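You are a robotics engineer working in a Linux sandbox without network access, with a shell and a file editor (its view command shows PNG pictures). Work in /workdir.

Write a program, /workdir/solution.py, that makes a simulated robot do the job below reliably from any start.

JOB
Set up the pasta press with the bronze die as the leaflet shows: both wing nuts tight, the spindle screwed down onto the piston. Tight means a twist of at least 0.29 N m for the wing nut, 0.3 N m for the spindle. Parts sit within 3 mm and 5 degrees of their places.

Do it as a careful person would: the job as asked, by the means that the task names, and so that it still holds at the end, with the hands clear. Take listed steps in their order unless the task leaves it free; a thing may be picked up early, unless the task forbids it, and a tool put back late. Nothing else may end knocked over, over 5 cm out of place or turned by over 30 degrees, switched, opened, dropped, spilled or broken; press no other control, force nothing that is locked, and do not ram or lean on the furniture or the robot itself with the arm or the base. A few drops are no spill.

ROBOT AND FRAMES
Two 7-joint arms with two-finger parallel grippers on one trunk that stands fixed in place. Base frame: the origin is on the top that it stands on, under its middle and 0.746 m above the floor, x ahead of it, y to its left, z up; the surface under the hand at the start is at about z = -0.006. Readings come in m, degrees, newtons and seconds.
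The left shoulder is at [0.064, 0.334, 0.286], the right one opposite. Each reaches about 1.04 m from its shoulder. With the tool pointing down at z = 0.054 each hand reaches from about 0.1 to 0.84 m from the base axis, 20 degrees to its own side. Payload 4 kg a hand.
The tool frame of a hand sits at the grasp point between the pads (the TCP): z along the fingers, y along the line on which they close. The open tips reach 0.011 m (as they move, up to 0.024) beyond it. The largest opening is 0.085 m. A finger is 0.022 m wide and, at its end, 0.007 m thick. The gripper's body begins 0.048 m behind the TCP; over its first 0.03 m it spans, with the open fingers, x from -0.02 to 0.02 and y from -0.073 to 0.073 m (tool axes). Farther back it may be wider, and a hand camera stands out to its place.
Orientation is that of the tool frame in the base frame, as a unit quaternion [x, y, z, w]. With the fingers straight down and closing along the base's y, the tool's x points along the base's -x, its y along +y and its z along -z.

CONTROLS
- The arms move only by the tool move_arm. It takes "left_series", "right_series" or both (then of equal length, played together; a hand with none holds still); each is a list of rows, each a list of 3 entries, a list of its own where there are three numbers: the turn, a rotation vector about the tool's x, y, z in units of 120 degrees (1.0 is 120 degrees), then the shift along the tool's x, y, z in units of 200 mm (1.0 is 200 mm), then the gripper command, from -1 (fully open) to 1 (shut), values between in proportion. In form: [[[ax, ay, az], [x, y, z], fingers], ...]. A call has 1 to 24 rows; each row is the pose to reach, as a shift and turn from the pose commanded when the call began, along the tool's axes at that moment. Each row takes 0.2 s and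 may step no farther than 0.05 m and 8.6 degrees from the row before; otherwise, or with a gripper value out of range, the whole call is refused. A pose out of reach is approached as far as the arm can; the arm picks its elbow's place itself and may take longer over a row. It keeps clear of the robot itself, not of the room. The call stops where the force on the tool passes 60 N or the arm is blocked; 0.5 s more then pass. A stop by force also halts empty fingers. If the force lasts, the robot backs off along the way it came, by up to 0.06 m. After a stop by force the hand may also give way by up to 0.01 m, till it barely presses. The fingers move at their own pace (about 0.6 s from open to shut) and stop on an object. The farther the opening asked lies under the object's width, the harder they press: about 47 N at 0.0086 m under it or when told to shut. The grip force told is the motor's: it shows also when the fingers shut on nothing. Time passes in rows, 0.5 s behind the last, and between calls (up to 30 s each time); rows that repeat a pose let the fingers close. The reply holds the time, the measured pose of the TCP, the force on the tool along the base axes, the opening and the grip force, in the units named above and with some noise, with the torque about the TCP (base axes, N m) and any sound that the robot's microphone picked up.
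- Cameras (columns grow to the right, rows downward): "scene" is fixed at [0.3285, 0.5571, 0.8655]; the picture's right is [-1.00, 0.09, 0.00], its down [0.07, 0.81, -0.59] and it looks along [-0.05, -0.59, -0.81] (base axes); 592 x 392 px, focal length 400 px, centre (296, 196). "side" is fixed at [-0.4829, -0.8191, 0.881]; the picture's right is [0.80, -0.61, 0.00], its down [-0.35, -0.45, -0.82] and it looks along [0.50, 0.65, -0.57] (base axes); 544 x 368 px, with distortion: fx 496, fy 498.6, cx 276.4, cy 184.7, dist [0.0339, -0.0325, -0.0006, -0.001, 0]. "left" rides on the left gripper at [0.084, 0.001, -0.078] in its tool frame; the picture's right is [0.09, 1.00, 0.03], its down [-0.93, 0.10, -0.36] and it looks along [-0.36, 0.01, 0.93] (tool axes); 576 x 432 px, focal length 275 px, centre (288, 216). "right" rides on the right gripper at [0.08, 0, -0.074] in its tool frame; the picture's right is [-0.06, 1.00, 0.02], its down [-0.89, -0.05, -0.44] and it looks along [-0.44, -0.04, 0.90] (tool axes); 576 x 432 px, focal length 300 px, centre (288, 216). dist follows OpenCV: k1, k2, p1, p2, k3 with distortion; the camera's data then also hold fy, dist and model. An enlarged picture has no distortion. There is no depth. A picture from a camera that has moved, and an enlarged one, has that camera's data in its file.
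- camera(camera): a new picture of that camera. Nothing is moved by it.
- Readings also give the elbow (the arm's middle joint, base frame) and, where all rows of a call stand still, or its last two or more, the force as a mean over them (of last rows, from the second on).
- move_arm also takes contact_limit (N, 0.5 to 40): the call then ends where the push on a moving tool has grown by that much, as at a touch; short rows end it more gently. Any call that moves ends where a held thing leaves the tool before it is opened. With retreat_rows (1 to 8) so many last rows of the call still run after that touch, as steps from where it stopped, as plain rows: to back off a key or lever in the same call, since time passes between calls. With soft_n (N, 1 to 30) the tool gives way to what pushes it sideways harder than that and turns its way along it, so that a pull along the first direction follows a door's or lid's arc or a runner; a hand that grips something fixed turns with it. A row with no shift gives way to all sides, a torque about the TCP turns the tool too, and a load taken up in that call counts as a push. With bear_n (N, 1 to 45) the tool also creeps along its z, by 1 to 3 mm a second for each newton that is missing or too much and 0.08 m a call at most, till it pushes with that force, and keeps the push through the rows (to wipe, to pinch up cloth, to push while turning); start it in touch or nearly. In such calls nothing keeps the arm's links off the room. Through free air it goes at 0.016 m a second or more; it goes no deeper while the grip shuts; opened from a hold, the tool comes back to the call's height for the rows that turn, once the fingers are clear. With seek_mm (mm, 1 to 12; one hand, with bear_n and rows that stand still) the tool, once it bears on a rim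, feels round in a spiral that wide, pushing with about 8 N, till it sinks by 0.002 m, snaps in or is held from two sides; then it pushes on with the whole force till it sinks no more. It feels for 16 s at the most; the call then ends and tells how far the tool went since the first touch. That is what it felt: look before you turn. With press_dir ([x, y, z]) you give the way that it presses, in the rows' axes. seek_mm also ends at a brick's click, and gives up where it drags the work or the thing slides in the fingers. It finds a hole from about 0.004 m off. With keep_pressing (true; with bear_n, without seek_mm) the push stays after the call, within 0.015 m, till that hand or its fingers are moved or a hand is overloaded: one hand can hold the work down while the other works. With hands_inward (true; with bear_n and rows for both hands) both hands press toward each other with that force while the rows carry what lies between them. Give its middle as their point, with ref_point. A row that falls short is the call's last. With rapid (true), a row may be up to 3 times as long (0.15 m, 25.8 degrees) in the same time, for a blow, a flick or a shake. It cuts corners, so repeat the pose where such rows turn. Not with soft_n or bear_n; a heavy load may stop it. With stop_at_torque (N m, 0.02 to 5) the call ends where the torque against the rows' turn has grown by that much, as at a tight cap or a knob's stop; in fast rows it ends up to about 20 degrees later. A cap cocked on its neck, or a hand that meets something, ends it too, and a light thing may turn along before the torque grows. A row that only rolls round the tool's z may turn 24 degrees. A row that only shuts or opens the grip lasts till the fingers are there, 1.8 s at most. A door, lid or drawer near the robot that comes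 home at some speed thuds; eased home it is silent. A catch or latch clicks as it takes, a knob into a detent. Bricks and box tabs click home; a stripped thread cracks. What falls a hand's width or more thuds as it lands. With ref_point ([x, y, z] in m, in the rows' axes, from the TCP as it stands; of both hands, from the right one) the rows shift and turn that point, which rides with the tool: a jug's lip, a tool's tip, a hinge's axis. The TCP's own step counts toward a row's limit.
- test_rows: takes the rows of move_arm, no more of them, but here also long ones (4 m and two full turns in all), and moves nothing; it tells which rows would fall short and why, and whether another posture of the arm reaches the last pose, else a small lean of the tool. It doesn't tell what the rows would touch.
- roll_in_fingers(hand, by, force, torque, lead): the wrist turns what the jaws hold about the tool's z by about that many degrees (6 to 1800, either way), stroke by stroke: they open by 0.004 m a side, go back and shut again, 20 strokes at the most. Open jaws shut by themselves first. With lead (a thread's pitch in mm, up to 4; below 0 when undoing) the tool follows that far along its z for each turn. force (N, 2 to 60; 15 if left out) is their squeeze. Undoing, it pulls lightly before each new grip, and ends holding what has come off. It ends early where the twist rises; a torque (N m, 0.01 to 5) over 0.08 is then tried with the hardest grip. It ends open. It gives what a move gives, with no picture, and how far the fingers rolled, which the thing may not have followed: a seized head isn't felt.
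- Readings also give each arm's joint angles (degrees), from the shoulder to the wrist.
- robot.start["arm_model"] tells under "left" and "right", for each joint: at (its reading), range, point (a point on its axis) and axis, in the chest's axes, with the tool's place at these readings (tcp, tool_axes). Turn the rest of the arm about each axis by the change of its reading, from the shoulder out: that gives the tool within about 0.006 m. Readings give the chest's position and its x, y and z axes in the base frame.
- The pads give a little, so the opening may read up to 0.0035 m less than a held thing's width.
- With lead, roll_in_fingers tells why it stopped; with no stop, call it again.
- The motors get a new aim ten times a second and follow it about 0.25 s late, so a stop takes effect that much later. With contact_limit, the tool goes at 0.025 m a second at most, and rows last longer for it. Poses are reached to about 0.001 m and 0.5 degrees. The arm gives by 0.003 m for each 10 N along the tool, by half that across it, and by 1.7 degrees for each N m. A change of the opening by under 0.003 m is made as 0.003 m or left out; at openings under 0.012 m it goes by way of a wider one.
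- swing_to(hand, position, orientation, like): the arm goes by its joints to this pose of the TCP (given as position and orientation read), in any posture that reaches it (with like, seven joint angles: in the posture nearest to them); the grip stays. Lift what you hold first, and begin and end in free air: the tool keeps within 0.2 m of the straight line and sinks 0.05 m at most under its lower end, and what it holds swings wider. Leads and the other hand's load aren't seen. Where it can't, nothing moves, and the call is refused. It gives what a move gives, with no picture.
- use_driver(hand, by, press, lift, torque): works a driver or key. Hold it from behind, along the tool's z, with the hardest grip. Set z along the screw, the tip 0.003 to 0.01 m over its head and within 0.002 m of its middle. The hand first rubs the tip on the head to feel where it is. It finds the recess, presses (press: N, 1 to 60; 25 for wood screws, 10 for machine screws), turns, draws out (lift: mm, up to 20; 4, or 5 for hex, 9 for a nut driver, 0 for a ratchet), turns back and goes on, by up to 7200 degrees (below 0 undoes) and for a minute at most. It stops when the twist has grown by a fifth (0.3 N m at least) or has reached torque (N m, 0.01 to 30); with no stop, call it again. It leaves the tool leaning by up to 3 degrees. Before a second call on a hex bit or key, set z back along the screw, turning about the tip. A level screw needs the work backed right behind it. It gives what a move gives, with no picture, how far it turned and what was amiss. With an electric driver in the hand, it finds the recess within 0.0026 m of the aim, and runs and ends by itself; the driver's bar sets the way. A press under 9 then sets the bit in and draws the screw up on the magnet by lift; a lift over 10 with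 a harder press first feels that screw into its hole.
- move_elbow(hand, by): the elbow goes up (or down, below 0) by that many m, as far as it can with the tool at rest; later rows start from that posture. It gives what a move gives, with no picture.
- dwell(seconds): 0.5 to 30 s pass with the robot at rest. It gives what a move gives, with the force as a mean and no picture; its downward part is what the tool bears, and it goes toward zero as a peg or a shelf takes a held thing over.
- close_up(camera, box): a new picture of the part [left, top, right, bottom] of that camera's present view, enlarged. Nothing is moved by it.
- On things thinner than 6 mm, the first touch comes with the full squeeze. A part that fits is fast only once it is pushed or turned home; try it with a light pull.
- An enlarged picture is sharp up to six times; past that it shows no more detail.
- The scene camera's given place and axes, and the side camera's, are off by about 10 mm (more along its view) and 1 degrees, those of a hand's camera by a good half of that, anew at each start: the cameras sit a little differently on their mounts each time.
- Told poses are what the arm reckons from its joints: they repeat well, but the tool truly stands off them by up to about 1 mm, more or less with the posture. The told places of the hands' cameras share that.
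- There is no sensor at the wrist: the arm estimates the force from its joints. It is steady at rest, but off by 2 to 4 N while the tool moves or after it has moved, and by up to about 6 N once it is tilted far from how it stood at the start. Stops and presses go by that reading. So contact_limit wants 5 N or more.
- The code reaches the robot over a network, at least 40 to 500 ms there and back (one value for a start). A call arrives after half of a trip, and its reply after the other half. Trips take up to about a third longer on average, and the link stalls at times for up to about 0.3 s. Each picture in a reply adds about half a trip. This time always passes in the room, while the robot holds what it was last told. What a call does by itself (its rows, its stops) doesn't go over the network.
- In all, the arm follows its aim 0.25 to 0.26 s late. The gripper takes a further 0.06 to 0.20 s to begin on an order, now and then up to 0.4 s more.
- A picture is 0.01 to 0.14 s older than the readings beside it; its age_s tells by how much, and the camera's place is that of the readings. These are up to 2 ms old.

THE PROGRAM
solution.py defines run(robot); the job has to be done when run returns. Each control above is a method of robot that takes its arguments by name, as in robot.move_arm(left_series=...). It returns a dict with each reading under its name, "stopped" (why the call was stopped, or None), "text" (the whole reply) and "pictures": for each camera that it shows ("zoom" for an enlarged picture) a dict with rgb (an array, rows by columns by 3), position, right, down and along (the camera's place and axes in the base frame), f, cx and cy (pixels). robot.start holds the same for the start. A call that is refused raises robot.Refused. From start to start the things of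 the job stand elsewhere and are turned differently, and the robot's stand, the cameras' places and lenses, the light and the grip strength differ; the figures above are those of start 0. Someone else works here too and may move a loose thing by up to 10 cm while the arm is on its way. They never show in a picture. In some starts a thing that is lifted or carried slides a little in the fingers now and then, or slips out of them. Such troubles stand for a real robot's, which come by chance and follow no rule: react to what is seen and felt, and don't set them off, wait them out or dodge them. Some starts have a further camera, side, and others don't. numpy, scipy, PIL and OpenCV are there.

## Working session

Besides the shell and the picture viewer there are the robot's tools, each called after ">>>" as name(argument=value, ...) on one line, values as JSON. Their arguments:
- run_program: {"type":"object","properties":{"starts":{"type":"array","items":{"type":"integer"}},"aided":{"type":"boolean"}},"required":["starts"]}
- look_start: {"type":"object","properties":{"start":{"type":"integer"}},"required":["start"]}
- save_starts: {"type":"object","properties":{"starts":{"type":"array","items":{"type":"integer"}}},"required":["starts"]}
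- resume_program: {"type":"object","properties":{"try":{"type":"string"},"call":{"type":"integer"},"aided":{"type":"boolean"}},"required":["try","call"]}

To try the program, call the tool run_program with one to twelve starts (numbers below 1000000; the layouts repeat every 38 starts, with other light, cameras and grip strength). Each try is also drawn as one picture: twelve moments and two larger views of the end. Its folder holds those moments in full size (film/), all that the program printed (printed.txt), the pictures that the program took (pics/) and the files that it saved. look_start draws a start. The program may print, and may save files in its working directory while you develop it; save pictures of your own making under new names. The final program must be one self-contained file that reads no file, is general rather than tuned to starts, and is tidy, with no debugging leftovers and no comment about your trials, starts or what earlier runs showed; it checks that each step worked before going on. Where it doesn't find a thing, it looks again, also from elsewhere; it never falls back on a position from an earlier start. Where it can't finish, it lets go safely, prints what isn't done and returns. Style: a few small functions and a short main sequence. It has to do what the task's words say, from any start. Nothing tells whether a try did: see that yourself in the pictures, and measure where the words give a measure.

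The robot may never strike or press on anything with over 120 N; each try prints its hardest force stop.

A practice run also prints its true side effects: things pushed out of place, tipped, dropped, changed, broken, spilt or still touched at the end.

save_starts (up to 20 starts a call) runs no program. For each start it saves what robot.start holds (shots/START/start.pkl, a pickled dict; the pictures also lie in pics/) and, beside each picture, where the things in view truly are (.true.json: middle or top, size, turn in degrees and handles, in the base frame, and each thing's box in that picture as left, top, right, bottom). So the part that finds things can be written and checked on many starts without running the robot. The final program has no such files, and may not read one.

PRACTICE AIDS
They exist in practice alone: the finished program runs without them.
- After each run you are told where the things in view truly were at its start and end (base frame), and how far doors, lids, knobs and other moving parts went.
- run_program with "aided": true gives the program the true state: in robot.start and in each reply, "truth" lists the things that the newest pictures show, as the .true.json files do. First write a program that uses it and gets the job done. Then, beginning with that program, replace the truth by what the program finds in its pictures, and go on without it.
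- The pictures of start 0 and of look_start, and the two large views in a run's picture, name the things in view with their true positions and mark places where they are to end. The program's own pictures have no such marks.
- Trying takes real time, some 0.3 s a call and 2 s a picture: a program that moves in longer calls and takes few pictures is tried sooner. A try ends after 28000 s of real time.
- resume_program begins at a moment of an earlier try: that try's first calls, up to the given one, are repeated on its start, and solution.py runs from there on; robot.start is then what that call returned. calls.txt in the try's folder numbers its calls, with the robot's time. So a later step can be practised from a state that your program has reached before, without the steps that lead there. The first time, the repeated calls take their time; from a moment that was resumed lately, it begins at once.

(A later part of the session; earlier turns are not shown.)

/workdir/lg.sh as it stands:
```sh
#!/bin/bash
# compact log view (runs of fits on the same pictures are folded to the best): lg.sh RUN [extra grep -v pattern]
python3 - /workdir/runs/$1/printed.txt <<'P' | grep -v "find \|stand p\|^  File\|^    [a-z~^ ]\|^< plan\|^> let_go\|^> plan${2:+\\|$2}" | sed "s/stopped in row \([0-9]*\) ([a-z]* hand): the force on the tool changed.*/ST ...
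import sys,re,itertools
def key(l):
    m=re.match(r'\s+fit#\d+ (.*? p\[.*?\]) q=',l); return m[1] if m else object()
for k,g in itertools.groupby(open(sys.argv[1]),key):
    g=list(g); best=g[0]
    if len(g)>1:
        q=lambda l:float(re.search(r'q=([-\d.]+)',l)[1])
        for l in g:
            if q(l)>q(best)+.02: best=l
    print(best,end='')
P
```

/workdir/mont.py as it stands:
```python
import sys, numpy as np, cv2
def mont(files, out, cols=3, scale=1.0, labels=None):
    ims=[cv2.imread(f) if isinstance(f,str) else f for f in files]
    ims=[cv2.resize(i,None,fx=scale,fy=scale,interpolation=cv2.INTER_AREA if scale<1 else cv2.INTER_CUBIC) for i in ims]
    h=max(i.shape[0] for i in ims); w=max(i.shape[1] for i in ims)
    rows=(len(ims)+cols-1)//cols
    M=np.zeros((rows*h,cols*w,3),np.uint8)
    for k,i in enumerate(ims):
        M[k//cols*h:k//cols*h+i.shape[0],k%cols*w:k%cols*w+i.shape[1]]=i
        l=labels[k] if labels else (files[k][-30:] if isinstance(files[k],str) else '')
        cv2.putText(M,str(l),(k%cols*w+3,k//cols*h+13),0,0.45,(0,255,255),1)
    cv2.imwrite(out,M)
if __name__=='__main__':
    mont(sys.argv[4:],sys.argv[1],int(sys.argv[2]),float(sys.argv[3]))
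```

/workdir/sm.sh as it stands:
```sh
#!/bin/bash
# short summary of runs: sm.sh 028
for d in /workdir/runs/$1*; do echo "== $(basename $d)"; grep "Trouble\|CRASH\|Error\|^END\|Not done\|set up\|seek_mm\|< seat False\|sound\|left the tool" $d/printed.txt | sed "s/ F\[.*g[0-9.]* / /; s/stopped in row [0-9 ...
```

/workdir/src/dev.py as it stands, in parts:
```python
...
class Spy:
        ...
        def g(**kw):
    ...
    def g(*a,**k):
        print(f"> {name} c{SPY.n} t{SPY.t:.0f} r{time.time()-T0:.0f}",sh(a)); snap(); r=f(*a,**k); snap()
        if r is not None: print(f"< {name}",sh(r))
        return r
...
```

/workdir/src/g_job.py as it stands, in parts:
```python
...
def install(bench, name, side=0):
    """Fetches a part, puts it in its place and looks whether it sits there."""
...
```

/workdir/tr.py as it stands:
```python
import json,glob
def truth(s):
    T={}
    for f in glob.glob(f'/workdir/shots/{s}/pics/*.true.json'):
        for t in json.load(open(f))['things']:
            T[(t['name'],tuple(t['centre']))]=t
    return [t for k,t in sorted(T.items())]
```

>>> run_program(starts=[3,5,9,11,12,13])

```text
start 3: the program ran to its end; ended at 1953 s after 928 calls; force stops 0; side effects: none; picture: runs/031_start3/film.png
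truly, at the start (base frame, m): bronze die middle [0.214, 0.377, 0.0], turned 8.0 degrees; loaded barrel middle [0.344, 0.187, 0.029], turned 168.0 degrees; piston middle [0.43, 0.34, 0.01], turned 29.0 degrees; yoke middle [0.058, -0.134, 0.007], turned 164.0 degrees; wing nut middle [0.34, -0.152, 0.036], turned 151.0 degrees; wing nut middle [0.329, -0.232, 0.036], turned -33.0 degrees; spindle middle [0.319, 0.096, 0.004], turned -130.0 degrees; leaflet middle [0.561, -0.024, 0.133], turned -93.0 degrees; parts block middle [0.343, -0.16, 0.013], turned -92.0 degrees; steel ribbon die middle [0.333, 0.303, 0.0], turned -130.0 degrees
truly, at the end (base frame, m): bronze die middle [0.229, 0.072, 0.048], turned -7.0 degrees; loaded barrel middle [0.229, 0.072, 0.082], turned 134.0 degrees; piston middle [0.23, 0.072, 0.112], turned -23.0 degrees; yoke middle [0.23, 0.072, 0.131], turned 87.0 degrees; wing nut middle [0.232, 0.125, 0.139], turned -83.0 degrees; wing nut middle [0.227, 0.02, 0.139], turned 5.0 degrees; spindle middle [0.23, 0.072, 0.172], turned -175.0 degrees; flour bag middle [0.584, -0.351, 0.098]; flour bag middle [0.551, -0.526, 0.098]; parts block middle [0.343, -0.16, 0.013], turned -92.0 degrees; steel ribbon die middle [0.333, 0.303, 0.0], turned -130.0 degrees

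start 5: the program ran to its end; ended at 1533 s after 871 calls; force stops 0; side effects: none; picture: runs/031_start5/film.png
truly, at the start (base frame, m): bronze die middle [0.196, 0.18, 0.007], turned -25.0 degrees; loaded barrel middle [0.53, 0.296, 0.037], turned -63.0 degrees; piston middle [0.377, 0.342, 0.018], turned -166.0 degrees; yoke middle [0.449, 0.013, 0.015], turned 38.0 degrees; wing nut middle [0.406, -0.207, 0.045], turned 176.0 degrees; wing nut middle [0.407, -0.262, 0.045], turned -146.0 degrees; spindle middle [0.206, -0.243, 0.011], turned -175.0 degrees; parts block middle [0.426, -0.192, 0.021], turned -91.0 degrees; steel ribbon die middle [0.408, 0.258, 0.007], turned -43.0 degrees; leaflet middle [0.655, -0.052, 0.125], turned -94.0 degrees
truly, at the end (base frame, m): bronze die middle [0.329, 0.048, 0.057], turned -58.0 degrees; loaded barrel middle [0.33, 0.048, 0.092], turned -106.0 degrees; piston middle [0.33, 0.048, 0.124], turned 140.0 degrees; yoke middle [0.329, 0.049, 0.144], turned 88.0 degrees; wing nut middle [0.331, 0.104, 0.152], turned 46.0 degrees; wing nut middle [0.328, -0.006, 0.152], turned -149.0 degrees; spindle middle [0.329, 0.049, 0.186], turned -84.0 degrees; parts block middle [0.426, -0.192, 0.021], turned -91.0 degrees; steel ribbon die middle [0.408, 0.258, 0.007], turned -43.0 degrees

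start 9: the program ran to its end; ended at 1555 s after 887 calls; force stops 0; side effects: none; picture: runs/031_start9/film.png
truly, at the start (base frame, m): bronze die middle [0.411, 0.272, 0.002], turned -133.0 degrees; loaded barrel middle [0.404, 0.023, 0.031], turned -114.0 degrees; piston middle [0.264, 0.312, 0.012], turned 36.0 degrees; yoke middle [0.164, 0.021, 0.01], turned 40.0 degrees; wing nut middle [0.345, -0.265, 0.038], turned -10.0 degrees; wing nut middle [0.338, -0.305, 0.038], turned -26.0 degrees; spindle middle [0.234, -0.325, 0.006], turned -134.0 degrees; parts block middle [0.372, -0.246, 0.015], turned -103.0 degrees; steel ribbon die middle [0.337, 0.18, 0.002], turned -132.0 degrees; leaflet middle [0.578, 0.075, 0.127], turned -96.0 degrees; flour bag middle [0.604, -0.418, 0.097]
truly, at the end (base frame, m): bronze die middle [0.279, 0.012, 0.05], turned -153.0 degrees; loaded barrel middle [0.279, 0.012, 0.083], turned -119.0 degrees; piston middle [0.278, 0.012, 0.113], turned 101.0 degrees; yoke middle [0.28, 0.012, 0.132], turned 89.0 degrees; wing nut middle [0.28, 0.064, 0.14], turned -92.0 degrees; wing nut middle [0.279, -0.04, 0.14], turned 176.0 degrees; spindle middle [0.28, 0.012, 0.172], turned -109.0 degrees; flour bag middle [0.604, -0.418, 0.097]; parts block middle [0.372, -0.246, 0.015], turned -103.0 degrees; flour bag middle [0.675, -0.587, 0.097]

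start 11: the program ran to its end; ended at 1840 s after 943 calls; force stops 0; side effects: none; picture: runs/031_start11/film.png
truly, at the start (base frame, m): bronze die middle [0.197, 0.371, 0.002], turned 83.0 degrees; loaded barrel middle [0.243, 0.051, 0.033], turned -89.0 degrees; piston middle [0.473, 0.292, 0.013], turned 83.0 degrees; yoke middle [0.307, -0.121, 0.01], turned -45.0 degrees; wing nut middle [0.468, -0.199, 0.04], turned -135.0 degrees; wing nut middle [0.5, -0.258, 0.04], turned 46.0 degrees; spindle middle [0.227, -0.254, 0.006], turned -40.0 degrees; steel ribbon die middle [0.426, 0.2, 0.002], turned -51.0 degrees; parts block middle [0.472, -0.212, 0.016], turned -73.0 degrees; leaflet middle [0.644, 0.012, 0.131], turned -95.0 degrees
truly, at the end (base frame, m): bronze die middle [0.321, 0.062, 0.053], turned 59.0 degrees; loaded barrel middle [0.321, 0.062, 0.089], turned -44.0 degrees; piston middle [0.321, 0.062, 0.121], turned 36.0 degrees; yoke middle [0.322, 0.062, 0.141], turned -91.0 degrees; wing nut middle [0.321, 0.007, 0.15], turned 171.0 degrees; wing nut middle [0.323, 0.118, 0.15], turned -139.0 degrees; spindle middle [0.322, 0.062, 0.184], turned 152.0 degrees; flour bag middle [0.652, -0.365, 0.092], turned -79.0 degrees; parts block middle [0.472, -0.212, 0.016], turned -73.0 degrees; flour bag middle [0.679, -0.525, 0.092], turned -58.0 degrees

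start 12: the program ran to its end; ended at 984 s after 615 calls; force stops 0; side effects: none; picture: runs/031_start12/film.png
truly, at the start (base frame, m): bronze die middle [0.393, -0.128, -0.002], turned 83.0 degrees; loaded barrel middle [0.273, 0.074, 0.027], turned 166.0 degrees; piston middle [0.211, 0.163, 0.009], turned -84.0 degrees; yoke middle [0.105, -0.144, 0.006], turned 62.0 degrees; wing nut middle [0.282, -0.41, 0.034], turned -97.0 degrees; wing nut middle [0.268, -0.481, 0.034], turned -152.0 degrees; spindle middle [0.444, -0.336, 0.002], turned -165.0 degrees; leaflet middle [0.623, -0.094, 0.122], turned -92.0 degrees; steel ribbon die middle [0.354, -0.051, -0.002], turned -40.0 degrees; flour bag middle [0.647, -0.577, 0.089], turned -85.0 degrees; parts block middle [0.26, -0.405, 0.011], turned -78.0 degrees; flour bag middle [0.691, -0.729, 0.089], turned -101.0 degrees
truly, at the end (base frame, m): bronze die middle [0.287, -0.198, 0.046], turned 100.0 degrees; loaded barrel middle [0.286, -0.198, 0.08], turned 169.0 degrees; piston middle [0.286, -0.198, 0.11], turned -123.0 degrees; yoke middle [0.287, -0.198, 0.129], turned 91.0 degrees; wing nut middle [0.281, -0.408, 0.034], turned -97.0 degrees; wing nut middle [0.286, -0.146, 0.138], turned -156.0 degrees; spindle middle [0.444, -0.336, 0.002], turned -165.0 degrees; flour bag middle [0.647, -0.577, 0.089], turned -85.0 degrees; flour bag middle [0.691, -0.729, 0.089], turned -101.0 degrees

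start 13: the program ran to its end; ended at 632 s after 416 calls; force stops 1, the hardest at 76 N; side effects: none; picture: runs/031_start13/film.png
truly, at the start (base frame, m): bronze die middle [0.298, 0.335, -0.003], turned -44.0 degrees; loaded barrel middle [0.039, 0.151, 0.026], turned 129.0 degrees; piston middle [0.313, 0.096, 0.007], turned 103.0 degrees; yoke middle [0.396, -0.095, 0.004], turned -147.0 degrees; wing nut middle [0.365, -0.247, 0.033], turned 40.0 degrees; wing nut middle [0.345, -0.313, 0.033], turned -41.0 degrees; spindle middle [0.24, -0.179, 0.0], turned -112.0 degrees; steel ribbon die middle [0.34, 0.208, -0.003], turned -34.0 degrees; parts block middle [0.383, -0.245, 0.01], turned -106.0 degrees; leaflet middle [0.631, 0.019, 0.116], turned -95.0 degrees
truly, at the end (base frame, m): bronze die middle [0.297, -0.007, 0.045], turned -29.0 degrees; loaded barrel middle [0.478, 0.075, 0.026], turned 137.0 degrees; piston middle [0.478, 0.075, 0.057], turned 126.0 degrees; yoke middle [0.396, -0.095, 0.004], turned -147.0 degrees; wing nut middle [0.365, -0.247, 0.033], turned 40.0 degrees; wing nut middle [0.345, -0.313, 0.033], turned -41.0 degrees; spindle middle [0.24, -0.179, 0.0], turned -112.0 degrees; flour bag middle [0.651, -0.407, 0.096]; parts block middle [0.383, -0.245, 0.01], turned -106.0 degrees; flour bag middle [0.687, -0.545, 0.096]
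```

```bash
cd /workdir; ./sm.sh 031 | grep -v "^bronze"
```

```text
== 031_start11
Trouble: the right arm finds no clear way
Trouble: the barrel is no longer where it was
   c306 t488 l seek42 [320.3 62.0 147.8 yaw -47.6 tilt 178.8]  it sank and bears again, or is held from two sides; the comm {'the left tool went since
The press is set up.
END c943 t1839 r1663 cpu175 mem340
5.77 2.63 0.74 0.48 5.92 2.62 0.74 0.25 -0.44 0.49 -0.00 11.31 3.63 0.87 0.98 
== 031_start12
   c219 t326 r seek42 [284.2 -198.0 128.4 yaw 32.5 tilt 178.1]  it sank and bears again, or is held from two sides; the com {'the right tool went sinc
   c247 t372 l {} [106.9 -144.2 56.8 yaw -117.9 tilt 179.9] left the tool; the commanded pose is now the  
Trouble: the left arm stopped:  the held thing left the tool; the commanded pose is now the measured one
Trouble: the right arm stopped:  the force on the tool changed by as much as was asked; the commanded pose now lies on the row's line, as far along as
Trouble: the right arm stopped:  the force on the tool changed by as much as was asked; the commanded pose now lies on the row's line, as far along as
Trouble: the right arm stopped:  the force on the tool changed by as much as was asked; the commanded pose now lies on the row's line, as far along as
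Trouble: the right arm stopped:  the force on the tool changed by as much as was asked; the commanded pose now lies on the row's line, as far along as
Trouble: the right arm stopped:  the force on the tool changed by as much as was asked; the commanded pose now lies on the row's line, as far along as
Trouble: the right arm stopped:  the force on the tool changed by as much as was asked; the commanded pose now lies on the row's line, as far along as
Not done: start the second wing nut; tighten the second wing nut; tighten the first wing nut; start the spindle; tighten the spindle
END c615 t984 r854 cpu107 mem331
6.04 2.82 0.74 0.71 0.34 
== 031_start13
Trouble: the bronze die is no longer where it was
Trouble: the piston is no longer where it was
Trouble: the piston is no longer where it was
Trouble: the piston is no longer where it was
   c364 t526 l seek42 [298.1 -9.2 153.7 yaw -69.1 tilt 179.6]  {'the left tool went since the first touch': [0.0009, -0.0019, -0.0038]}
< seat False
   c376 t543 l seek42 [297.7 -7.8 151.5 yaw -79.1 tilt 179.4]  it sank and bears again, or is held from two sides; the comm {'the left tool went since
< seat False
   c386 t573 l seek42 [297.0 -7.1 151.2 yaw -77.7 tilt 179.0]  {'the left tool went since the first touch': [0.0001, 0.0001, -0.0003]}
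< seat False
Trouble: the piston does not go home
Trouble: the left arm stopped:  the force on the tool passed its limit at 76 N (the readings are from after the stop); the commanded pose is now the m
Trouble: the left arm stopped:  the force on the tool changed by as much as was asked; the commanded pose now lies on the row's line, as far along as 
Trouble: the left arm stopped:  the force on the tool changed by as much as was asked; the commanded pose now lies on the row's line, as far along as 
Trouble: the left arm stopped:  the force on the tool changed by as much as was asked; the commanded pose now lies on the row's line, as far along as 
Trouble: the left arm stopped:  the force on the tool changed by as much as was asked; the commanded pose now lies on the row's line, as far along as 
Trouble: the left arm stopped:  the force on the tool changed by as much as was asked; the commanded pose now lies on the row's line, as far along as 
Trouble: the left arm stopped:  the force on the tool changed by as much as was asked; the commanded pose now lies on the row's line, as far along as 
Trouble: the left arm stopped:  the force on the tool changed by as much as was asked; the commanded pose now lies on the row's line, as far along as 
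Not done: push in the piston; put on the yoke; start the first wing nut; run down the first wing nut; start the second wing nut; tighten the second wi
END c416 t632 r585 cpu79 mem331

== 031_start3
Trouble: the piston is no longer where it was
Trouble: the right arm fell short
The press is set up.
END c928 t1953 r1790 cpu190 mem334
4.98 2.27 0.69 0.53 4.86 2.49 0.69 0.52 -0.29 0.43 0.14 11.72 4.35 1.29 0.74 
== 031_start5
The press is set up.
END c871 t1533 r1546 cpu152 mem323
7.18 3.43 1.37 0.08 6.99 3.20 0.85 0.44 0.07 0.20 0.34 15.15 5.00 1.51 1.54 
== 031_start9
   c224 t306 r seek42 [278.3 11.9 139.2 yaw 134.5 tilt 178.9]  {'the right tool went since the first touch': [-0.0017, 0.0004, -0.0042]}
Trouble: the spindle is no longer where it was
The press is set up.
END c887 t1555 r1595 cpu160 mem339
6.44 3.06 1.06 0.61 6.65 3.10 0.95 0.50 -0.22 0.46 0.13 12.92 4.58 1.38 0.66 
```

```bash
cd /workdir && ./lg.sh 031_start13 | sed -n '/install.*piston/,$p' | head -62 | cut -c1-150; ./lg.sh 031_start12 | tail -19 | head -12
```

```text
> install c231 t325 r306 piston
> pick c235 t336 r314 piston[311.2 97.2 -8.6 y0.0 t0.0] grasp left w13 [0.0 -0.0 44.4 y-60.0 t180.0]
 fit#107 piston p[46] q=0.71 [313.0 95.7 -8.8 y16.1 t0.0] moved [ 1.8 -1.5 -0.2]
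 fit#110 piston p[47] q=0.69 [313.0 95.5 -9.2 y31.0 t0.0] moved [ 0. -0.2 -0.4]
Trouble: the piston is no longer where it was
> recover c242 t346 r321 
 fit#113 piston p[48, 49] q=0.57 [312.9 96.0 -9.3 y13.0 t0.0] moved [-0.1 0.5 -0.6]
> install c254 t364 r334 piston
> pick c255 t364 r338 piston[312.9 96.0 -9.3 y13.0 t0.0] grasp left w13 [0.0 -0.0 44.4 y-75.0 t180.0]
 fit#116 piston p[50] q=0.73 [313.0 95.6 -9.4 y27.0 t0.0] moved [ 0.1 -0.4 -0.2]
 fit#119 piston p[51] q=0.83 [312.7 95.9 -9.8 y35.0 t0.0] moved [-0.3 0.3 -0.4]
Trouble: the piston is no longer where it was
> recover c262 t375 r345 
 fit#122 piston p[52, 53] q=0.61 [313.1 95.8 -9.1 y12.3 t0.0] moved [ 0.4 -0.1 -0.5]
> install c274 t394 r358 piston
> pick c275 t394 r362 piston[313.1 95.8 -9.1 y12.3 t0.0] grasp left w13 [0.0 -0.0 44.4 y-75.0 t180.0]
 fit#125 piston p[54] q=0.73 [312.7 95.5 -9.3 y25.7 t0.0] moved [-0.4 -0.3 -0.2]
 fit#128 piston p[55] q=0.77 [312.5 95.8 -9.6 y38.1 t0.0] moved [-0.2 0.3 -0.4]
Trouble: the piston is no longer where it was
> recover c282 t405 r369 
 fit#131 piston p[56, 57] q=0.53 [313.1 95.6 -8.3 y14.9 t0.0] moved [ 0.6 -0.2 0.4]
 fit#143 piston p[66, 67] q=0.61 [312.8 96.0 -9.9 y12.6 t0.0] moved [ 0.7 -0.1 -1.3]
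> install c342 t478 r426 piston
> pick c343 t478 r430 piston[312.8 96.0 -9.9 y12.6 t0.0] grasp left w13 [0.0 -0.0 44.4 y-75.0 t180.0]
 fit#146 piston p[68] q=0.84 [312.7 96.1 -10.1 y18.9 t0.0] moved [-0.1 0.1 -0.2]
 fit#149 piston p[69] q=0.85 [312.7 96.1 -10.3 y19.3 t0.0] moved [-0.1 -0. -0.2]
 c352 t493 l cl [312.5 96.7 34.5 y-55.7 t179.8] F[0.1, -1.1, 0.5] T[0.11, 0.24, 0.2] w25.2 g0.1 
 fit#152 piston p[70] q=0.84 [312.4 97.4 30.5 y19.2 t0.9] moved [-0. 1. -0.]
> seat c355 t497 r442 [297.2 -6.8 94.6 y14.8 t0.0]
 fit#161 piston p[71] q=0.84 [297.4 -6.9 141.2 y14.7 t0.1] moved [ 0.1 -0.1 0.4]
 fit#170 piston p[72] q=0.86 [297.1 -6.7 121.5 y14.9 t0.2] moved [-0.1 0. 0.1]
 c363 t508 l cl [297.2 -6.6 157.7 y-69.0 t179.2] F[0.3, -0.7, 1.2] T[-0.08, 0.15, 0.09] w13.2 g61.5 STOP11
 c364 t526 l {'bear_n': 42, 'seek_mm': 4} [298.1 -9.2 153.7 y-69.1 t179.6] F[-0.3, 5.2, 7.0] T[0.38, 0.21, -0.07] w13.2 g61.3 {'the left tool went sin
 SHORT c365 left want [298.0 -8.6 181.2 y-69.0 t179.8] is [297.9 -12.1 179.1 y-69.2 t179.3] q[ 50. 23. -6. 104. 2. 53. 12.] model[ 55. 22. 0. 104. -0.
< seat False
> seat c367 t530 r480 [297.2 -6.8 94.6 y14.8 t0.0]
 fit#180 piston p[74] q=0.87 [296.0 -6.0 140.0 y14.4 t0.7] moved [-0.5 1.4 -1.5]
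 fit#193 piston p[75] q=0.86 [297.1 -7.4 120.9 y24.4 t0.5] moved [-0.8 2.3 -0.1]
 c375 t539 l cl [296.6 -8.4 162.1 y-78.8 t178.8] F[-0.3, 0.0, -1.6] T[-0.17, 0.03, 0.0] w13.2 g61.6 STOP9
 c376 t543 l {'bear_n': 42, 'seek_mm': 4} [297.7 -7.8 151.5 y-79.1 t179.4] F[0.0, -0.5, -4.7] T[0.02, 0.29, -0.03] w13.2 g61.3 stopped in row 3 (left 
< seat False
> seat c377 t545 r498 [297.2 -6.8 94.6 y14.8 t0.0]
 fit#199 piston p[77] q=0.84 [297.3 -8.1 142.8 y14.8 t0.6] moved [ 0. -1.9 0.9]
 fit#208 piston p[78] q=0.84 [297.0 -6.3 122.3 y14.4 t0.3] moved [0.3 0.2 0.7]
 c385 t556 l cl [297.4 -6.9 151.4 y-78.1 t179.5] F[-0.8, -0.6, -1.3] T[-0.04, 0.2, 0.03] w13.2 g61.2 STOP16
 c386 t573 l {'bear_n': 42, 'seek_mm': 4} [297.0 -7.1 151.2 y-77.7 t179.0] F[-0.4, -0.5, 4.4] T[-0.21, 0.03, -0.02] w13.2 g61.1 {'the left tool went s
 SHORT c387 left want [297.4 -6.9 178.3 y-78.0 t179.3] is [296.8 -6.8 175.0 y-78.2 t179.1] q[ 47. 23. -10. 105. 4. 52. 20.] model[ 54. 22. 0. 105. -1.
< seat False
Trouble: the piston does not go home
> recover c389 t577 r535 
> put_down c389 t577 r536 [470.0 80.0 -8.6 y60.0 t0.0]
 SHORT c391 left want [469.6 79.9 60.9 y-33.0 t179.4] is [476.7 76.4 83.7 y-33.2 t177.7] q[32. 38. 2. 98. -2. 42. 4.] model[31. 38. 0. 98. -0. 42. 2.]
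 c392 t582 l {} [477.1 76.5 83.7 y-33.1 t177.6] F[-1.2, -0.6, -1.0] T[-0.22, 0.01, 0.08] w13.2 g61.7 stopped in row 1 (left hand): the force on the to
 SHORT c392 left want [469.6 79.9 60.9 y-33.0 t179.4] is [477.1 76.5 83.7 y-33.1 t177.6] q[33. 38. 3. 98. -3. 42. 5.] model[31. 38. 0. 98. -0. 42. 2.]
Trouble: the left arm stopped: stopped in row 1 (left hand): the force on the tool passed its limit at 76 N (the readings are from after the stop); th
> recover c392 t582 r541 
> put_down c392 t582 r542 [470.0 80.0 -8.6 y60.0 t0.0]
 c394 t585 l {'contact_limit': 20} [477.0 76.2 83.7 y-33.2 t177.6] F[-1.1, -1.7, -2.3] T[0.05, 0.03, 0.06] w13.2 g61.1 STOP2
Trouble: the left arm stopped: STOP2
> recover c394 t585 r545 
> put_down c394 t585 r545 [470.0 80.0 -8.6 y60.0 t0.0]
 c396 t588 l {'contact_limit': 20} [476.8 76.1 83.7 y-33.2 t177.5] F[-0.6, -0.6, -3.3] T[-0.08, 0.19, 0.03] w13.2 g62.0 STOP2
 fit#365 wing nut p[97] q=0.86 [280.8 -409.0 23.9 y82.7 t0.0] moved [0.2 0. 0.2]
 c584 t933 r cl [280.6 -413.4 55.5 y83.1 t169.9] F[1.2, -0.4, 0.3] T[0.0, 0.1, -0.06] w28.5 g0.0 STOP9
Trouble: the right arm stopped: STOP9
> recover c584 t933 r817 
 fit#368 wing nut p[98, 99] q=0.71 [280.2 -408.7 23.1 y83.4 t0.0] moved [-0.6 0.3 -0.5]
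> install c598 t954 r832 wing nut -1
> pick c599 t954 r835 wing nut[280.2 -408.7 23.1 y83.4 t0.0] grasp right w16 [-3.7 0.0 27.7 y-0.0 t170.0]
 fit#371 wing nut p[100] q=0.88 [280.6 -408.7 23.3 y83.0 t0.0] moved [ 0.4 -0. 0.2]
 fit#374 wing nut p[101] q=0.86 [280.7 -409.0 23.5 y82.9 t0.0] moved [ 0.1 -0.3 0.2]
 c607 t967 r cl [280.3 -413.0 55.7 y82.8 t169.9] F[0.6, 0.9, 2.0] T[-0.25, 0.01, 0.03] w27.7 g0.1 STOP9
Trouble: the right arm stopped: STOP9
> recover c607 t967 r843 
```

```bash
cd /workdir && for d in runs/029* runs/031*; do python3 - $d <<'P'
import sys,re
L=open(sys.argv[1]+'/printed.txt').read()
m=re.search(r'> install[^\n]*piston(.*?)(> install[^\n]*yoke|$)',L,re.S)
if m:
    out=[]
    for l in m[1].split('\n'):
        if l.startswith('> seat'): g=float(re.search(r'\[\S+ \S+ (\S+)',l)[1]); out.append('|'); on=1
        elif out and (k:=re.match(r'\s+c\d+ t(\d+) . (\{.*?\}) \[\S+ \S+ (\S+) yaw.*? F\[(.*?)\] .* g(\S+) (.*)',l)) and on:
            out.append(f"{'seek' if 'seek' in k[2] else 'low'} t{k[1]} z{float(k[3])-g:.1f} F[{k[4]}] {'sank' if 'sank' in k[6] else 'stop' if 'stopped' in k[6] else '-'}")
        elif l.startswith('< let_go') and out and on: out.append('end %.1f'%(float(re.search(r'\[\S+ \S+ (\S+)',l)[1])-g)); on=0
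        elif l.startswith('Trouble'): on=0
    print(sys.argv[1][5:],*out)
P
done; python3 off.py 031_start13 131 170 180 208
```

```text
029_start0 | low t409 z44.4 F[-0.5, 0.0, 0.7] stop end 0.3
029_start1 | low t328 z66.7 F[0.0, 1.3, 0.8] stop seek t332 z34.7 F[-0.7, 2.0, 2.0] sank end -13.5
029_start10 | low t345 z85.9 F[1.7, 0.3, 0.3] stop | low t383 z64.1 F[-1.3, 1.0, 1.6] stop seek t394 z42.7 F[0.7, -0.6, 0.6] sank end -1.5
029_start12 | low t344 z43.8 F[0.8, -0.6, 0.6] stop end -0.5
029_start4 | low t441 z65.5 F[-0.1, 1.5, -1.5] stop seek t445 z36.3 F[-0.3, 0.5, -1.7] sank end -14.2
029_start5 | low t317 z58.6 F[-0.7, -0.4, -2.7] stop seek t328 z45.4 F[2.0, 1.3, 0.5] sank end 1.7
029_start6 | low t373 z62.8 F[-0.7, 0.6, 1.2] stop seek t383 z36.7 F[-0.4, 0.8, 2.1] sank end -9.9
029_start7 | low t429 z43.6 F[0.0, -0.7, 1.2] stop end -0.1
029_start8 | low t315 z66.1 F[-1.0, -1.2, -1.1] stop seek t322 z45.3 F[-1.3, 0.4, -0.6] sank end 0.3
029_start9 | low t302 z44.5 F[-0.6, -1.1, 2.5] stop end 1.1
031_start11 | low t473 z64.0 F[0.7, -1.5, -0.6] stop seek t488 z45.4 F[-2.2, -0.3, -0.2] sank end 1.0
031_start12 | low t311 z60.7 F[2.0, -0.3, 0.8] stop seek t326 z35.5 F[1.0, -0.4, 2.0] sank end -7.8
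031_start13 | low t508 z63.1 F[0.3, -0.7, 1.2] stop seek t526 z59.1 F[-0.3, 5.2, 7.0] - | low t539 z67.5 F[-0.3, 0.0, -1.6] stop seek t543 z56.9 F[0.0, -0.5, -4.7] sank | low t556 z56.8 F[-0.8, -0.6, -1.3] stop seek t573 z56.6 F[-0.4, -0.5, 4.4] -
031_start3 | low t468 z44.2 F[-1.2, 1.0, 0.2] stop end 1.0
031_start5 | low t284 z45.8 F[-0.9, 0.7, -0.7] stop end 1.6
031_start9 | low t288 z48.9 F[-1.3, -2.3, -2.7] stop seek t306 z43.7 F[5.3, -4.0, 10.0] - end 0.4
```

View /workdir/v/a.png

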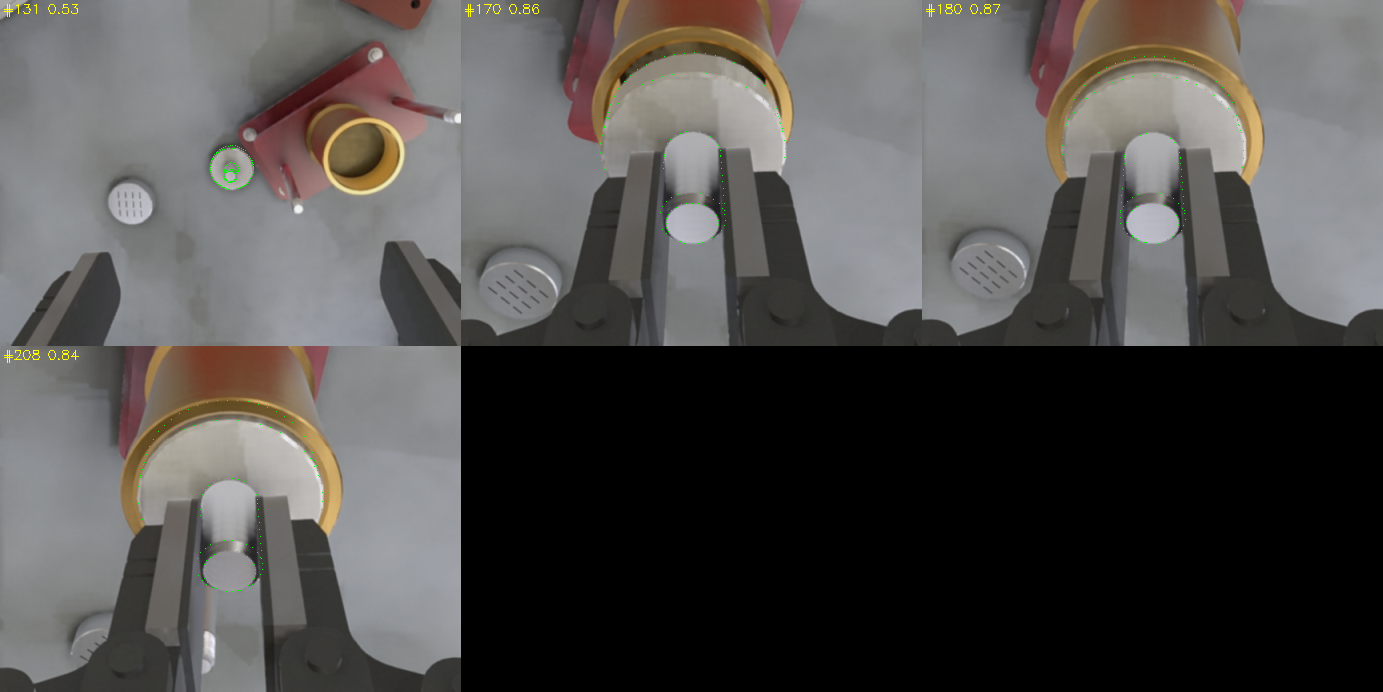

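```bash
cd /workdir; cat > calq.py <<'P'
import sys,re,glob
from tr import truth
for f in sorted(sum((glob.glob(f'runs/{r}*/printed.txt') for r in sys.argv[1:]),[])):
    s=int(re.search(r'start(\d+)',f)[1])
    try: b=[t for t in truth(s) if t['name']=='parts block'][0]
    except Exception: continue
    k=b['size'][0]/.19; z=b['foot_top_z'][0]*1e3; out=[]
    for l in open(f):
        if m:=re.match(r'\s+fit#[25] stand p.*q=([\d.]+) \[(\S+) (\S+) (\S+) yaw (\S+).* s=(\S+)',l): out.append(f"q{m[1]} {m[2]} {m[3]} dz{float(m[4])-z:+.1f} ds{(float(m[6])-k)*150:+.1f}")
    print(f[5:-12],' | '.join(out))
P
python3 calq.py 029 031; ./lg.sh 031_start11 | grep -B6 -A3 "no clear way"; ./lg.sh 031_start3 | grep -B6 -A4 "fell short"
```

```text
029_start0 q0.79 253.3 61.6 dz-0.1 ds+0.1 | q0.82 253.0 61.3 dz-0.1 ds+0.2
029_start1 q0.81 277.2 -71.1 dz-0.5 ds-0.5 | q0.84 277.9 -71.5 dz+1.0 ds+0.6
029_start10 q0.83 283.3 94.1 dz-0.3 ds+0.0 | q0.86 283.5 93.6 dz-0.4 ds+0.9
029_start11 q0.78 321.8 61.8 dz-0.6 ds+0.3 | q0.82 321.4 62.6 dz-0.9 ds+1.1
029_start12 q0.82 287.1 -197.9 dz+0.1 ds-0.3 | q0.85 286.7 -198.1 dz+0.3 ds-0.9
029_start3 q0.80 228.7 71.8 dz+0.1 ds+0.5 | q0.83 228.9 72.2 dz+0.0 ds+0.6
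029_start4 q0.80 280.6 98.5 dz-0.8 ds+0.2 | q0.84 281.2 99.1 dz-0.2 ds-0.4
029_start5 q0.78 329.8 47.9 dz-0.9 ds+1.2 | q0.83 329.6 48.3 dz-0.6 ds+0.9
029_start6 q0.82 237.3 76.0 dz+0.0 ds-0.6 | q0.84 237.5 76.1 dz-0.4 ds-0.2
029_start7 q0.83 279.1 49.4 dz-0.1 ds-0.3 | q0.85 279.0 49.5 dz-0.4 ds+0.6
029_start8 q0.79 225.0 19.3 dz-0.4 ds+0.1 | q0.81 225.2 19.6 dz+0.3 ds-0.0
029_start9 q0.81 278.8 11.8 dz-0.9 ds-0.2 | q0.85 278.7 11.7 dz-1.3 ds-0.1
031_start11 q0.78 321.8 61.8 dz-0.3 ds+0.5 | q0.81 321.5 62.7 dz-0.1 ds+0.2
031_start12 q0.82 287.1 -197.9 dz+0.1 ds-0.3 | q0.85 286.7 -198.1 dz-0.2 ds-0.1
031_start13 q0.80 297.1 -6.9 dz-0.1 ds-0.1 | q0.82 297.2 -6.8 dz+1.4 ds+0.4
031_start3 q0.81 228.8 71.9 dz+0.0 ds+0.5 | q0.82 228.7 72.3 dz-0.4 ds+0.3
031_start5 q0.78 329.6 47.9 dz-1.3 ds+1.1 | q0.83 329.7 48.3 dz-0.1 ds+0.3
031_start9 q0.81 278.6 11.8 dz-1.0 ds-0.2 | q0.85 278.7 11.7 dz-1.1 ds-0.1
 fit#12 bronze die p[26] q=0.95 [195.6 370.7 -5.0 y0.3 t0.0] moved [-1.9 2. 0.1]
 fit#15 bronze die p[27] q=0.95 [195.7 370.7 -5.0 y0.8 t0.0] moved [ 0.1 -0. 0. ]
 c139 t210 r cl [196.1 370.1 21.9 y75.9 t179.7] F[1.0, 0.9, -0.9] T[-0.11, 0.12, -0.05] w61.9 g0.0 
 fit#18 bronze die p[28] q=0.93 [196.5 370.0 34.1 y1.2 t0.7] moved [ 0.8 -0.7 -0.6]
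> seat c142 t213 r198 [321.5 62.7 45.7 y-31.0 t0.0]
 c156 t225 r {'contact_limit': 20} [196.4 368.8 150.8 y75.9 t179.6] F[0.0, -0.4, -4.8] T[0.02, 0.03, -0.07] w49.0 g50.0 
Trouble: the right arm finds no clear way
> recover c156 t225 r212 
> put_down c156 t225 r212 [260.0 290.0 -5.1 y0.0 t0.0]
 fit#27 bronze die p[29] q=0.88 [259.9 289.8 20.1 y0.2 t0.1] moved [-0.4 0.3 0.4]
 fit#510 spindle p[105] q=0.71 [350.8 68.8 0.4 y-129.5 t86.0] moved [2.3 1.8 0.9]
 fit#523 spindle p[106] q=0.73 [350.8 68.7 -1.3 y-129.4 t84.9] moved [ 0.6 -0.1 1.8]
 c731 t1512 r cl [333.8 88.6 22.6 y135.2 t152.5] F[0.4, -0.5, 1.0] T[0.27, 0.12, 0.19] w26.2 g0.0 
 SHORT c733 right want [333.9 88.6 62.9 y135.2 t152.5] is [336.9 88.9 64.0 y135.2 t153.1] q[ 39. 51. -6. 81. -20. 63. 106.] model[ 43. 51. 0. 82. -26. 64. 110.] F[ 5.9 0.
 SHORT c734 right want [333.9 88.6 62.9 y135.2 t152.5] is [337.0 88.8 64.0 y135.2 t153.1] q[ 39. 51. -6. 81. -20. 64. 106.] model[ 43. 51. 0. 81. -25. 65. 110.] F[ 7.6 1.
 SHORT c735 right want [333.9 88.6 62.9 y135.2 t152.5] is [336.9 88.7 64.2 y135.2 t153.2] q[ 39. 51. -6. 81. -20. 63. 106.] model[ 43. 51. 0. 81. -25. 64. 110.] F[10.5 0.
Trouble: the right arm fell short
> recover c735 t1518 r1390 
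> put_down c735 t1518 r1391 [405.9 -9.5 -0.5 y-165.0 t85.5]
 SHORT c737 right want [398.8 15.5 48.9 y105.2 t155.6] is [392.8 14.8 45.0 y105.0 t155.8] q[ 25. 42. -9. 109. -39. 29. 109.] model[ 31. 41. 0. 109. -48. 32. 116.] F[2.4 0
 fit#534 spindle p[107] q=0.69 [405.7 -9.7 25.9 y-163.5 t96.0] moved [ 0.4 -0.1 1.7]
```

```bash
cd /workdir; ./lg.sh 031_start3 | sed -n '/install.*spindle/,/^> tighten/p' | cut -c1-200 | head -44; grep -B14 "no clear way" runs/031_start11/printed.txt | grep -i "short" | head -2 | cut -c1-400; python3 off.py 031_start3 510 523 534
```

```text
> install c708 t1454 r1325 spindle
> pick c723 t1485 r1369 spindle[348.5 67.0 -0.5 y-132.0 t85.5] grasp right w14 [0.0 22.0 27.7 y90.0 t70.0]
 fit#510 spindle p[105] q=0.71 [350.8 68.8 0.4 y-129.5 t86.0] moved [2.3 1.8 0.9]
 fit#523 spindle p[106] q=0.73 [350.8 68.7 -1.3 y-129.4 t84.9] moved [ 0.6 -0.1 1.8]
 c731 t1512 r cl [333.8 88.6 22.6 y135.2 t152.5] F[0.4, -0.5, 1.0] T[0.27, 0.12, 0.19] w26.2 g0.0 
 SHORT c733 right want [333.9 88.6 62.9 y135.2 t152.5] is [336.9 88.9 64.0 y135.2 t153.1] q[ 39. 51. -6. 81. -20. 63. 106.] model[ 43. 51. 0. 82. -26. 64. 110.] F[ 5.9 0.
 SHORT c734 right want [333.9 88.6 62.9 y135.2 t152.5] is [337.0 88.8 64.0 y135.2 t153.1] q[ 39. 51. -6. 81. -20. 64. 106.] model[ 43. 51. 0. 81. -25. 65. 110.] F[ 7.6 1.
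 SHORT c735 right want [333.9 88.6 62.9 y135.2 t152.5] is [336.9 88.7 64.2 y135.2 t153.2] q[ 39. 51. -6. 81. -20. 63. 106.] model[ 43. 51. 0. 81. -25. 64. 110.] F[10.5 0.
Trouble: the right arm fell short
> recover c735 t1518 r1390 
> put_down c735 t1518 r1391 [405.9 -9.5 -0.5 y-165.0 t85.5]
 SHORT c737 right want [398.8 15.5 48.9 y105.2 t155.6] is [392.8 14.8 45.0 y105.0 t155.8] q[ 25. 42. -9. 109. -39. 29. 109.] model[ 31. 41. 0. 109. -48. 32. 116.] F[2.4 0
 fit#534 spindle p[107] q=0.69 [405.7 -9.7 25.9 y-163.5 t96.0] moved [ 0.4 -0.1 1.7]
 fit#537 spindle p[108] q=0.71 [405.5 -9.8 6.4 y-164.8 t87.0] moved [ 0.4 -0.1 2.3]
 c742 t1530 r cl [402.9 12.6 23.7 y99.5 t143.5] F[2.6, 0.0, 0.6] T[0.28, 0.35, 0.35] w14.3 g49.0 STOP10
< let_go spindle[405.6 -9.0 -1.0 y-164.7 t86.5]
 SHORT c748 right want [380.0 -387.7 380.0 y90.0 t180.0] is [378.1 -386.1 382.3 y89.9 t179.8] q[ -3. 1. 8. 92. 0. 87. 100.] model[-10. 1. 0. 92. 0. 87. 100.] F[-0.7 0.5 -
 fit#546 spindle p[109, 110] q=0.62 [404.0 -12.5 1.1 y-165.5 t86.8] moved [-3.9 -2.5 1.6]
> install c758 t1558 r1426 spindle
> pick c762 t1573 r1437 spindle[404.0 -12.5 1.1 y-165.5 t86.8] grasp right w14 [0.0 19.2 49.1 y-90.0 t125.0]
 fit#555 spindle p[111] q=0.81 [404.8 -12.5 0.2 y-165.3 t86.0] moved [ 0.9 -0. -0.9]
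 fit#564 spindle p[112] q=0.79 [404.8 -12.6 0.2 y-165.4 t85.9] moved [-0.1 -0.1 -0. ]
 c771 t1592 r cl [389.6 32.6 22.4 y99.4 t148.1] F[-0.6, -0.5, -1.2] T[0.13, -0.22, 0.04] w26.2 g0.2 
 fit#573 spindle p[113] q=0.79 [404.9 -12.7 40.3 y-165.2 t85.8] moved [ 0.3 -0.2 -0.4]
> put_down c774 t1595 r1457 [390.0 50.0 -7.4 y30.0 t0.0]
 fit#582 spindle p[114] q=0.83 [389.4 49.8 17.9 y30.3 t0.4] moved [-0.3 -0.4 -0. ]
 fit#593 spindle p[115] q=0.82 [389.7 51.2 -2.1 y30.1 t0.6] moved [ 0.9 -2.3 -0.1]
 c781 t1611 r cl [381.5 67.7 42.2 y-61.4 t124.9] F[-1.5, -2.1, 0.9] T[0.2, -0.24, 0.12] w14.3 g48.8 STOP9
< let_go spindle[390.1 51.2 -7.8 y30.1 t0.5]
> pick c790 t1630 r1486 spindle[390.1 51.2 -7.8 y30.1 t0.5] grasp left w24 [0.0 -0.0 90.7 y-0.0 t180.0]
 fit#600 spindle p[116] q=0.81 [389.6 50.9 -7.6 y30.0 t0.5] moved [-0.5 -0.3 0.2]
 fit#603 spindle p[117] q=0.87 [389.9 51.0 -7.1 y30.1 t0.5] moved [0.3 0.1 0.5]
 c798 t1645 l cl [390.2 50.3 83.1 y29.8 t179.4] F[-2.1, -1.1, -0.4] T[0.17, -0.23, 0.13] w36.7 g0.1 
 fit#606 spindle p[118] q=0.86 [389.8 51.1 32.8 y30.0 t0.4] moved [ 0. 0. -0.4]
> seat c801 t1649 r1502 [228.7 72.3 145.7 y72.6 t0.0]
 fit#615 spindle p[119] q=0.86 [228.6 70.7 170.4 y72.3 t0.5] moved [ 0.3 -0.9 -0.1]
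 fit#624 spindle p[120] q=0.89 [228.6 72.2 150.6 y72.9 t0.1] moved [-0.1 -0.3 0.4]
 c809 t1664 l cl [229.1 71.3 233.5 y73.2 t179.8] F[-1.1, -2.4, -3.5] T[0.3, -0.19, 0.07] w24.5 g42.4 STOP10
 c810 t1669 l {'bear_n': 9, 'stop_at_torque': 0.4} [229.7 72.4 231.4 y-114.1 t179.8] F[0.8, 1.7, 6.7] T[0.28, 0.07, -0.02] w24.5 g42.4 
 c811 t1673 l {'bear_n': 9, 'stop_at_torque': 0.4} [230.0 71.6 230.9 y168.0 t179.8] F[3.6, 4.9, 4.8] T[0.01, 0.03, 0.16] w24.5 g43.0 
 c812 t1675 l cl [230.1 71.7 230.9 y167.9 t179.8] F[1.6, 0.0, -4.6] T[0.08, -0.17, 0.15] w24.5 g42.2 STOP7
< seat True
 SHORT c813 left want [230.1 71.7 230.9 y167.9 t179.8] is [228.0 69.6 230.5 y167.9 t179.8] q[ 36. 7. -23. 115. 3. 58. 132.] model[ 57. 6. 0. 116. 0. 58. 135.] F[-0.1 -1.3
< let_go spindle[230.9 71.8 140.3 y167.7 t0.2]
    right hand would fall short: row 5, 6, 7 (row 5: joint 4 at its end (1 is at the shoulder); short by 0.03 m and 0.0 degrees; another posture of the arm reaches the last pose)
    right hand would fall short: row 5, 6, 7, 8, 9 (row 5: joint 4 at its end (1 is at the shoulder); short by 0.03 m and 0.0 degrees; another posture of the arm reaches the last pose)
```

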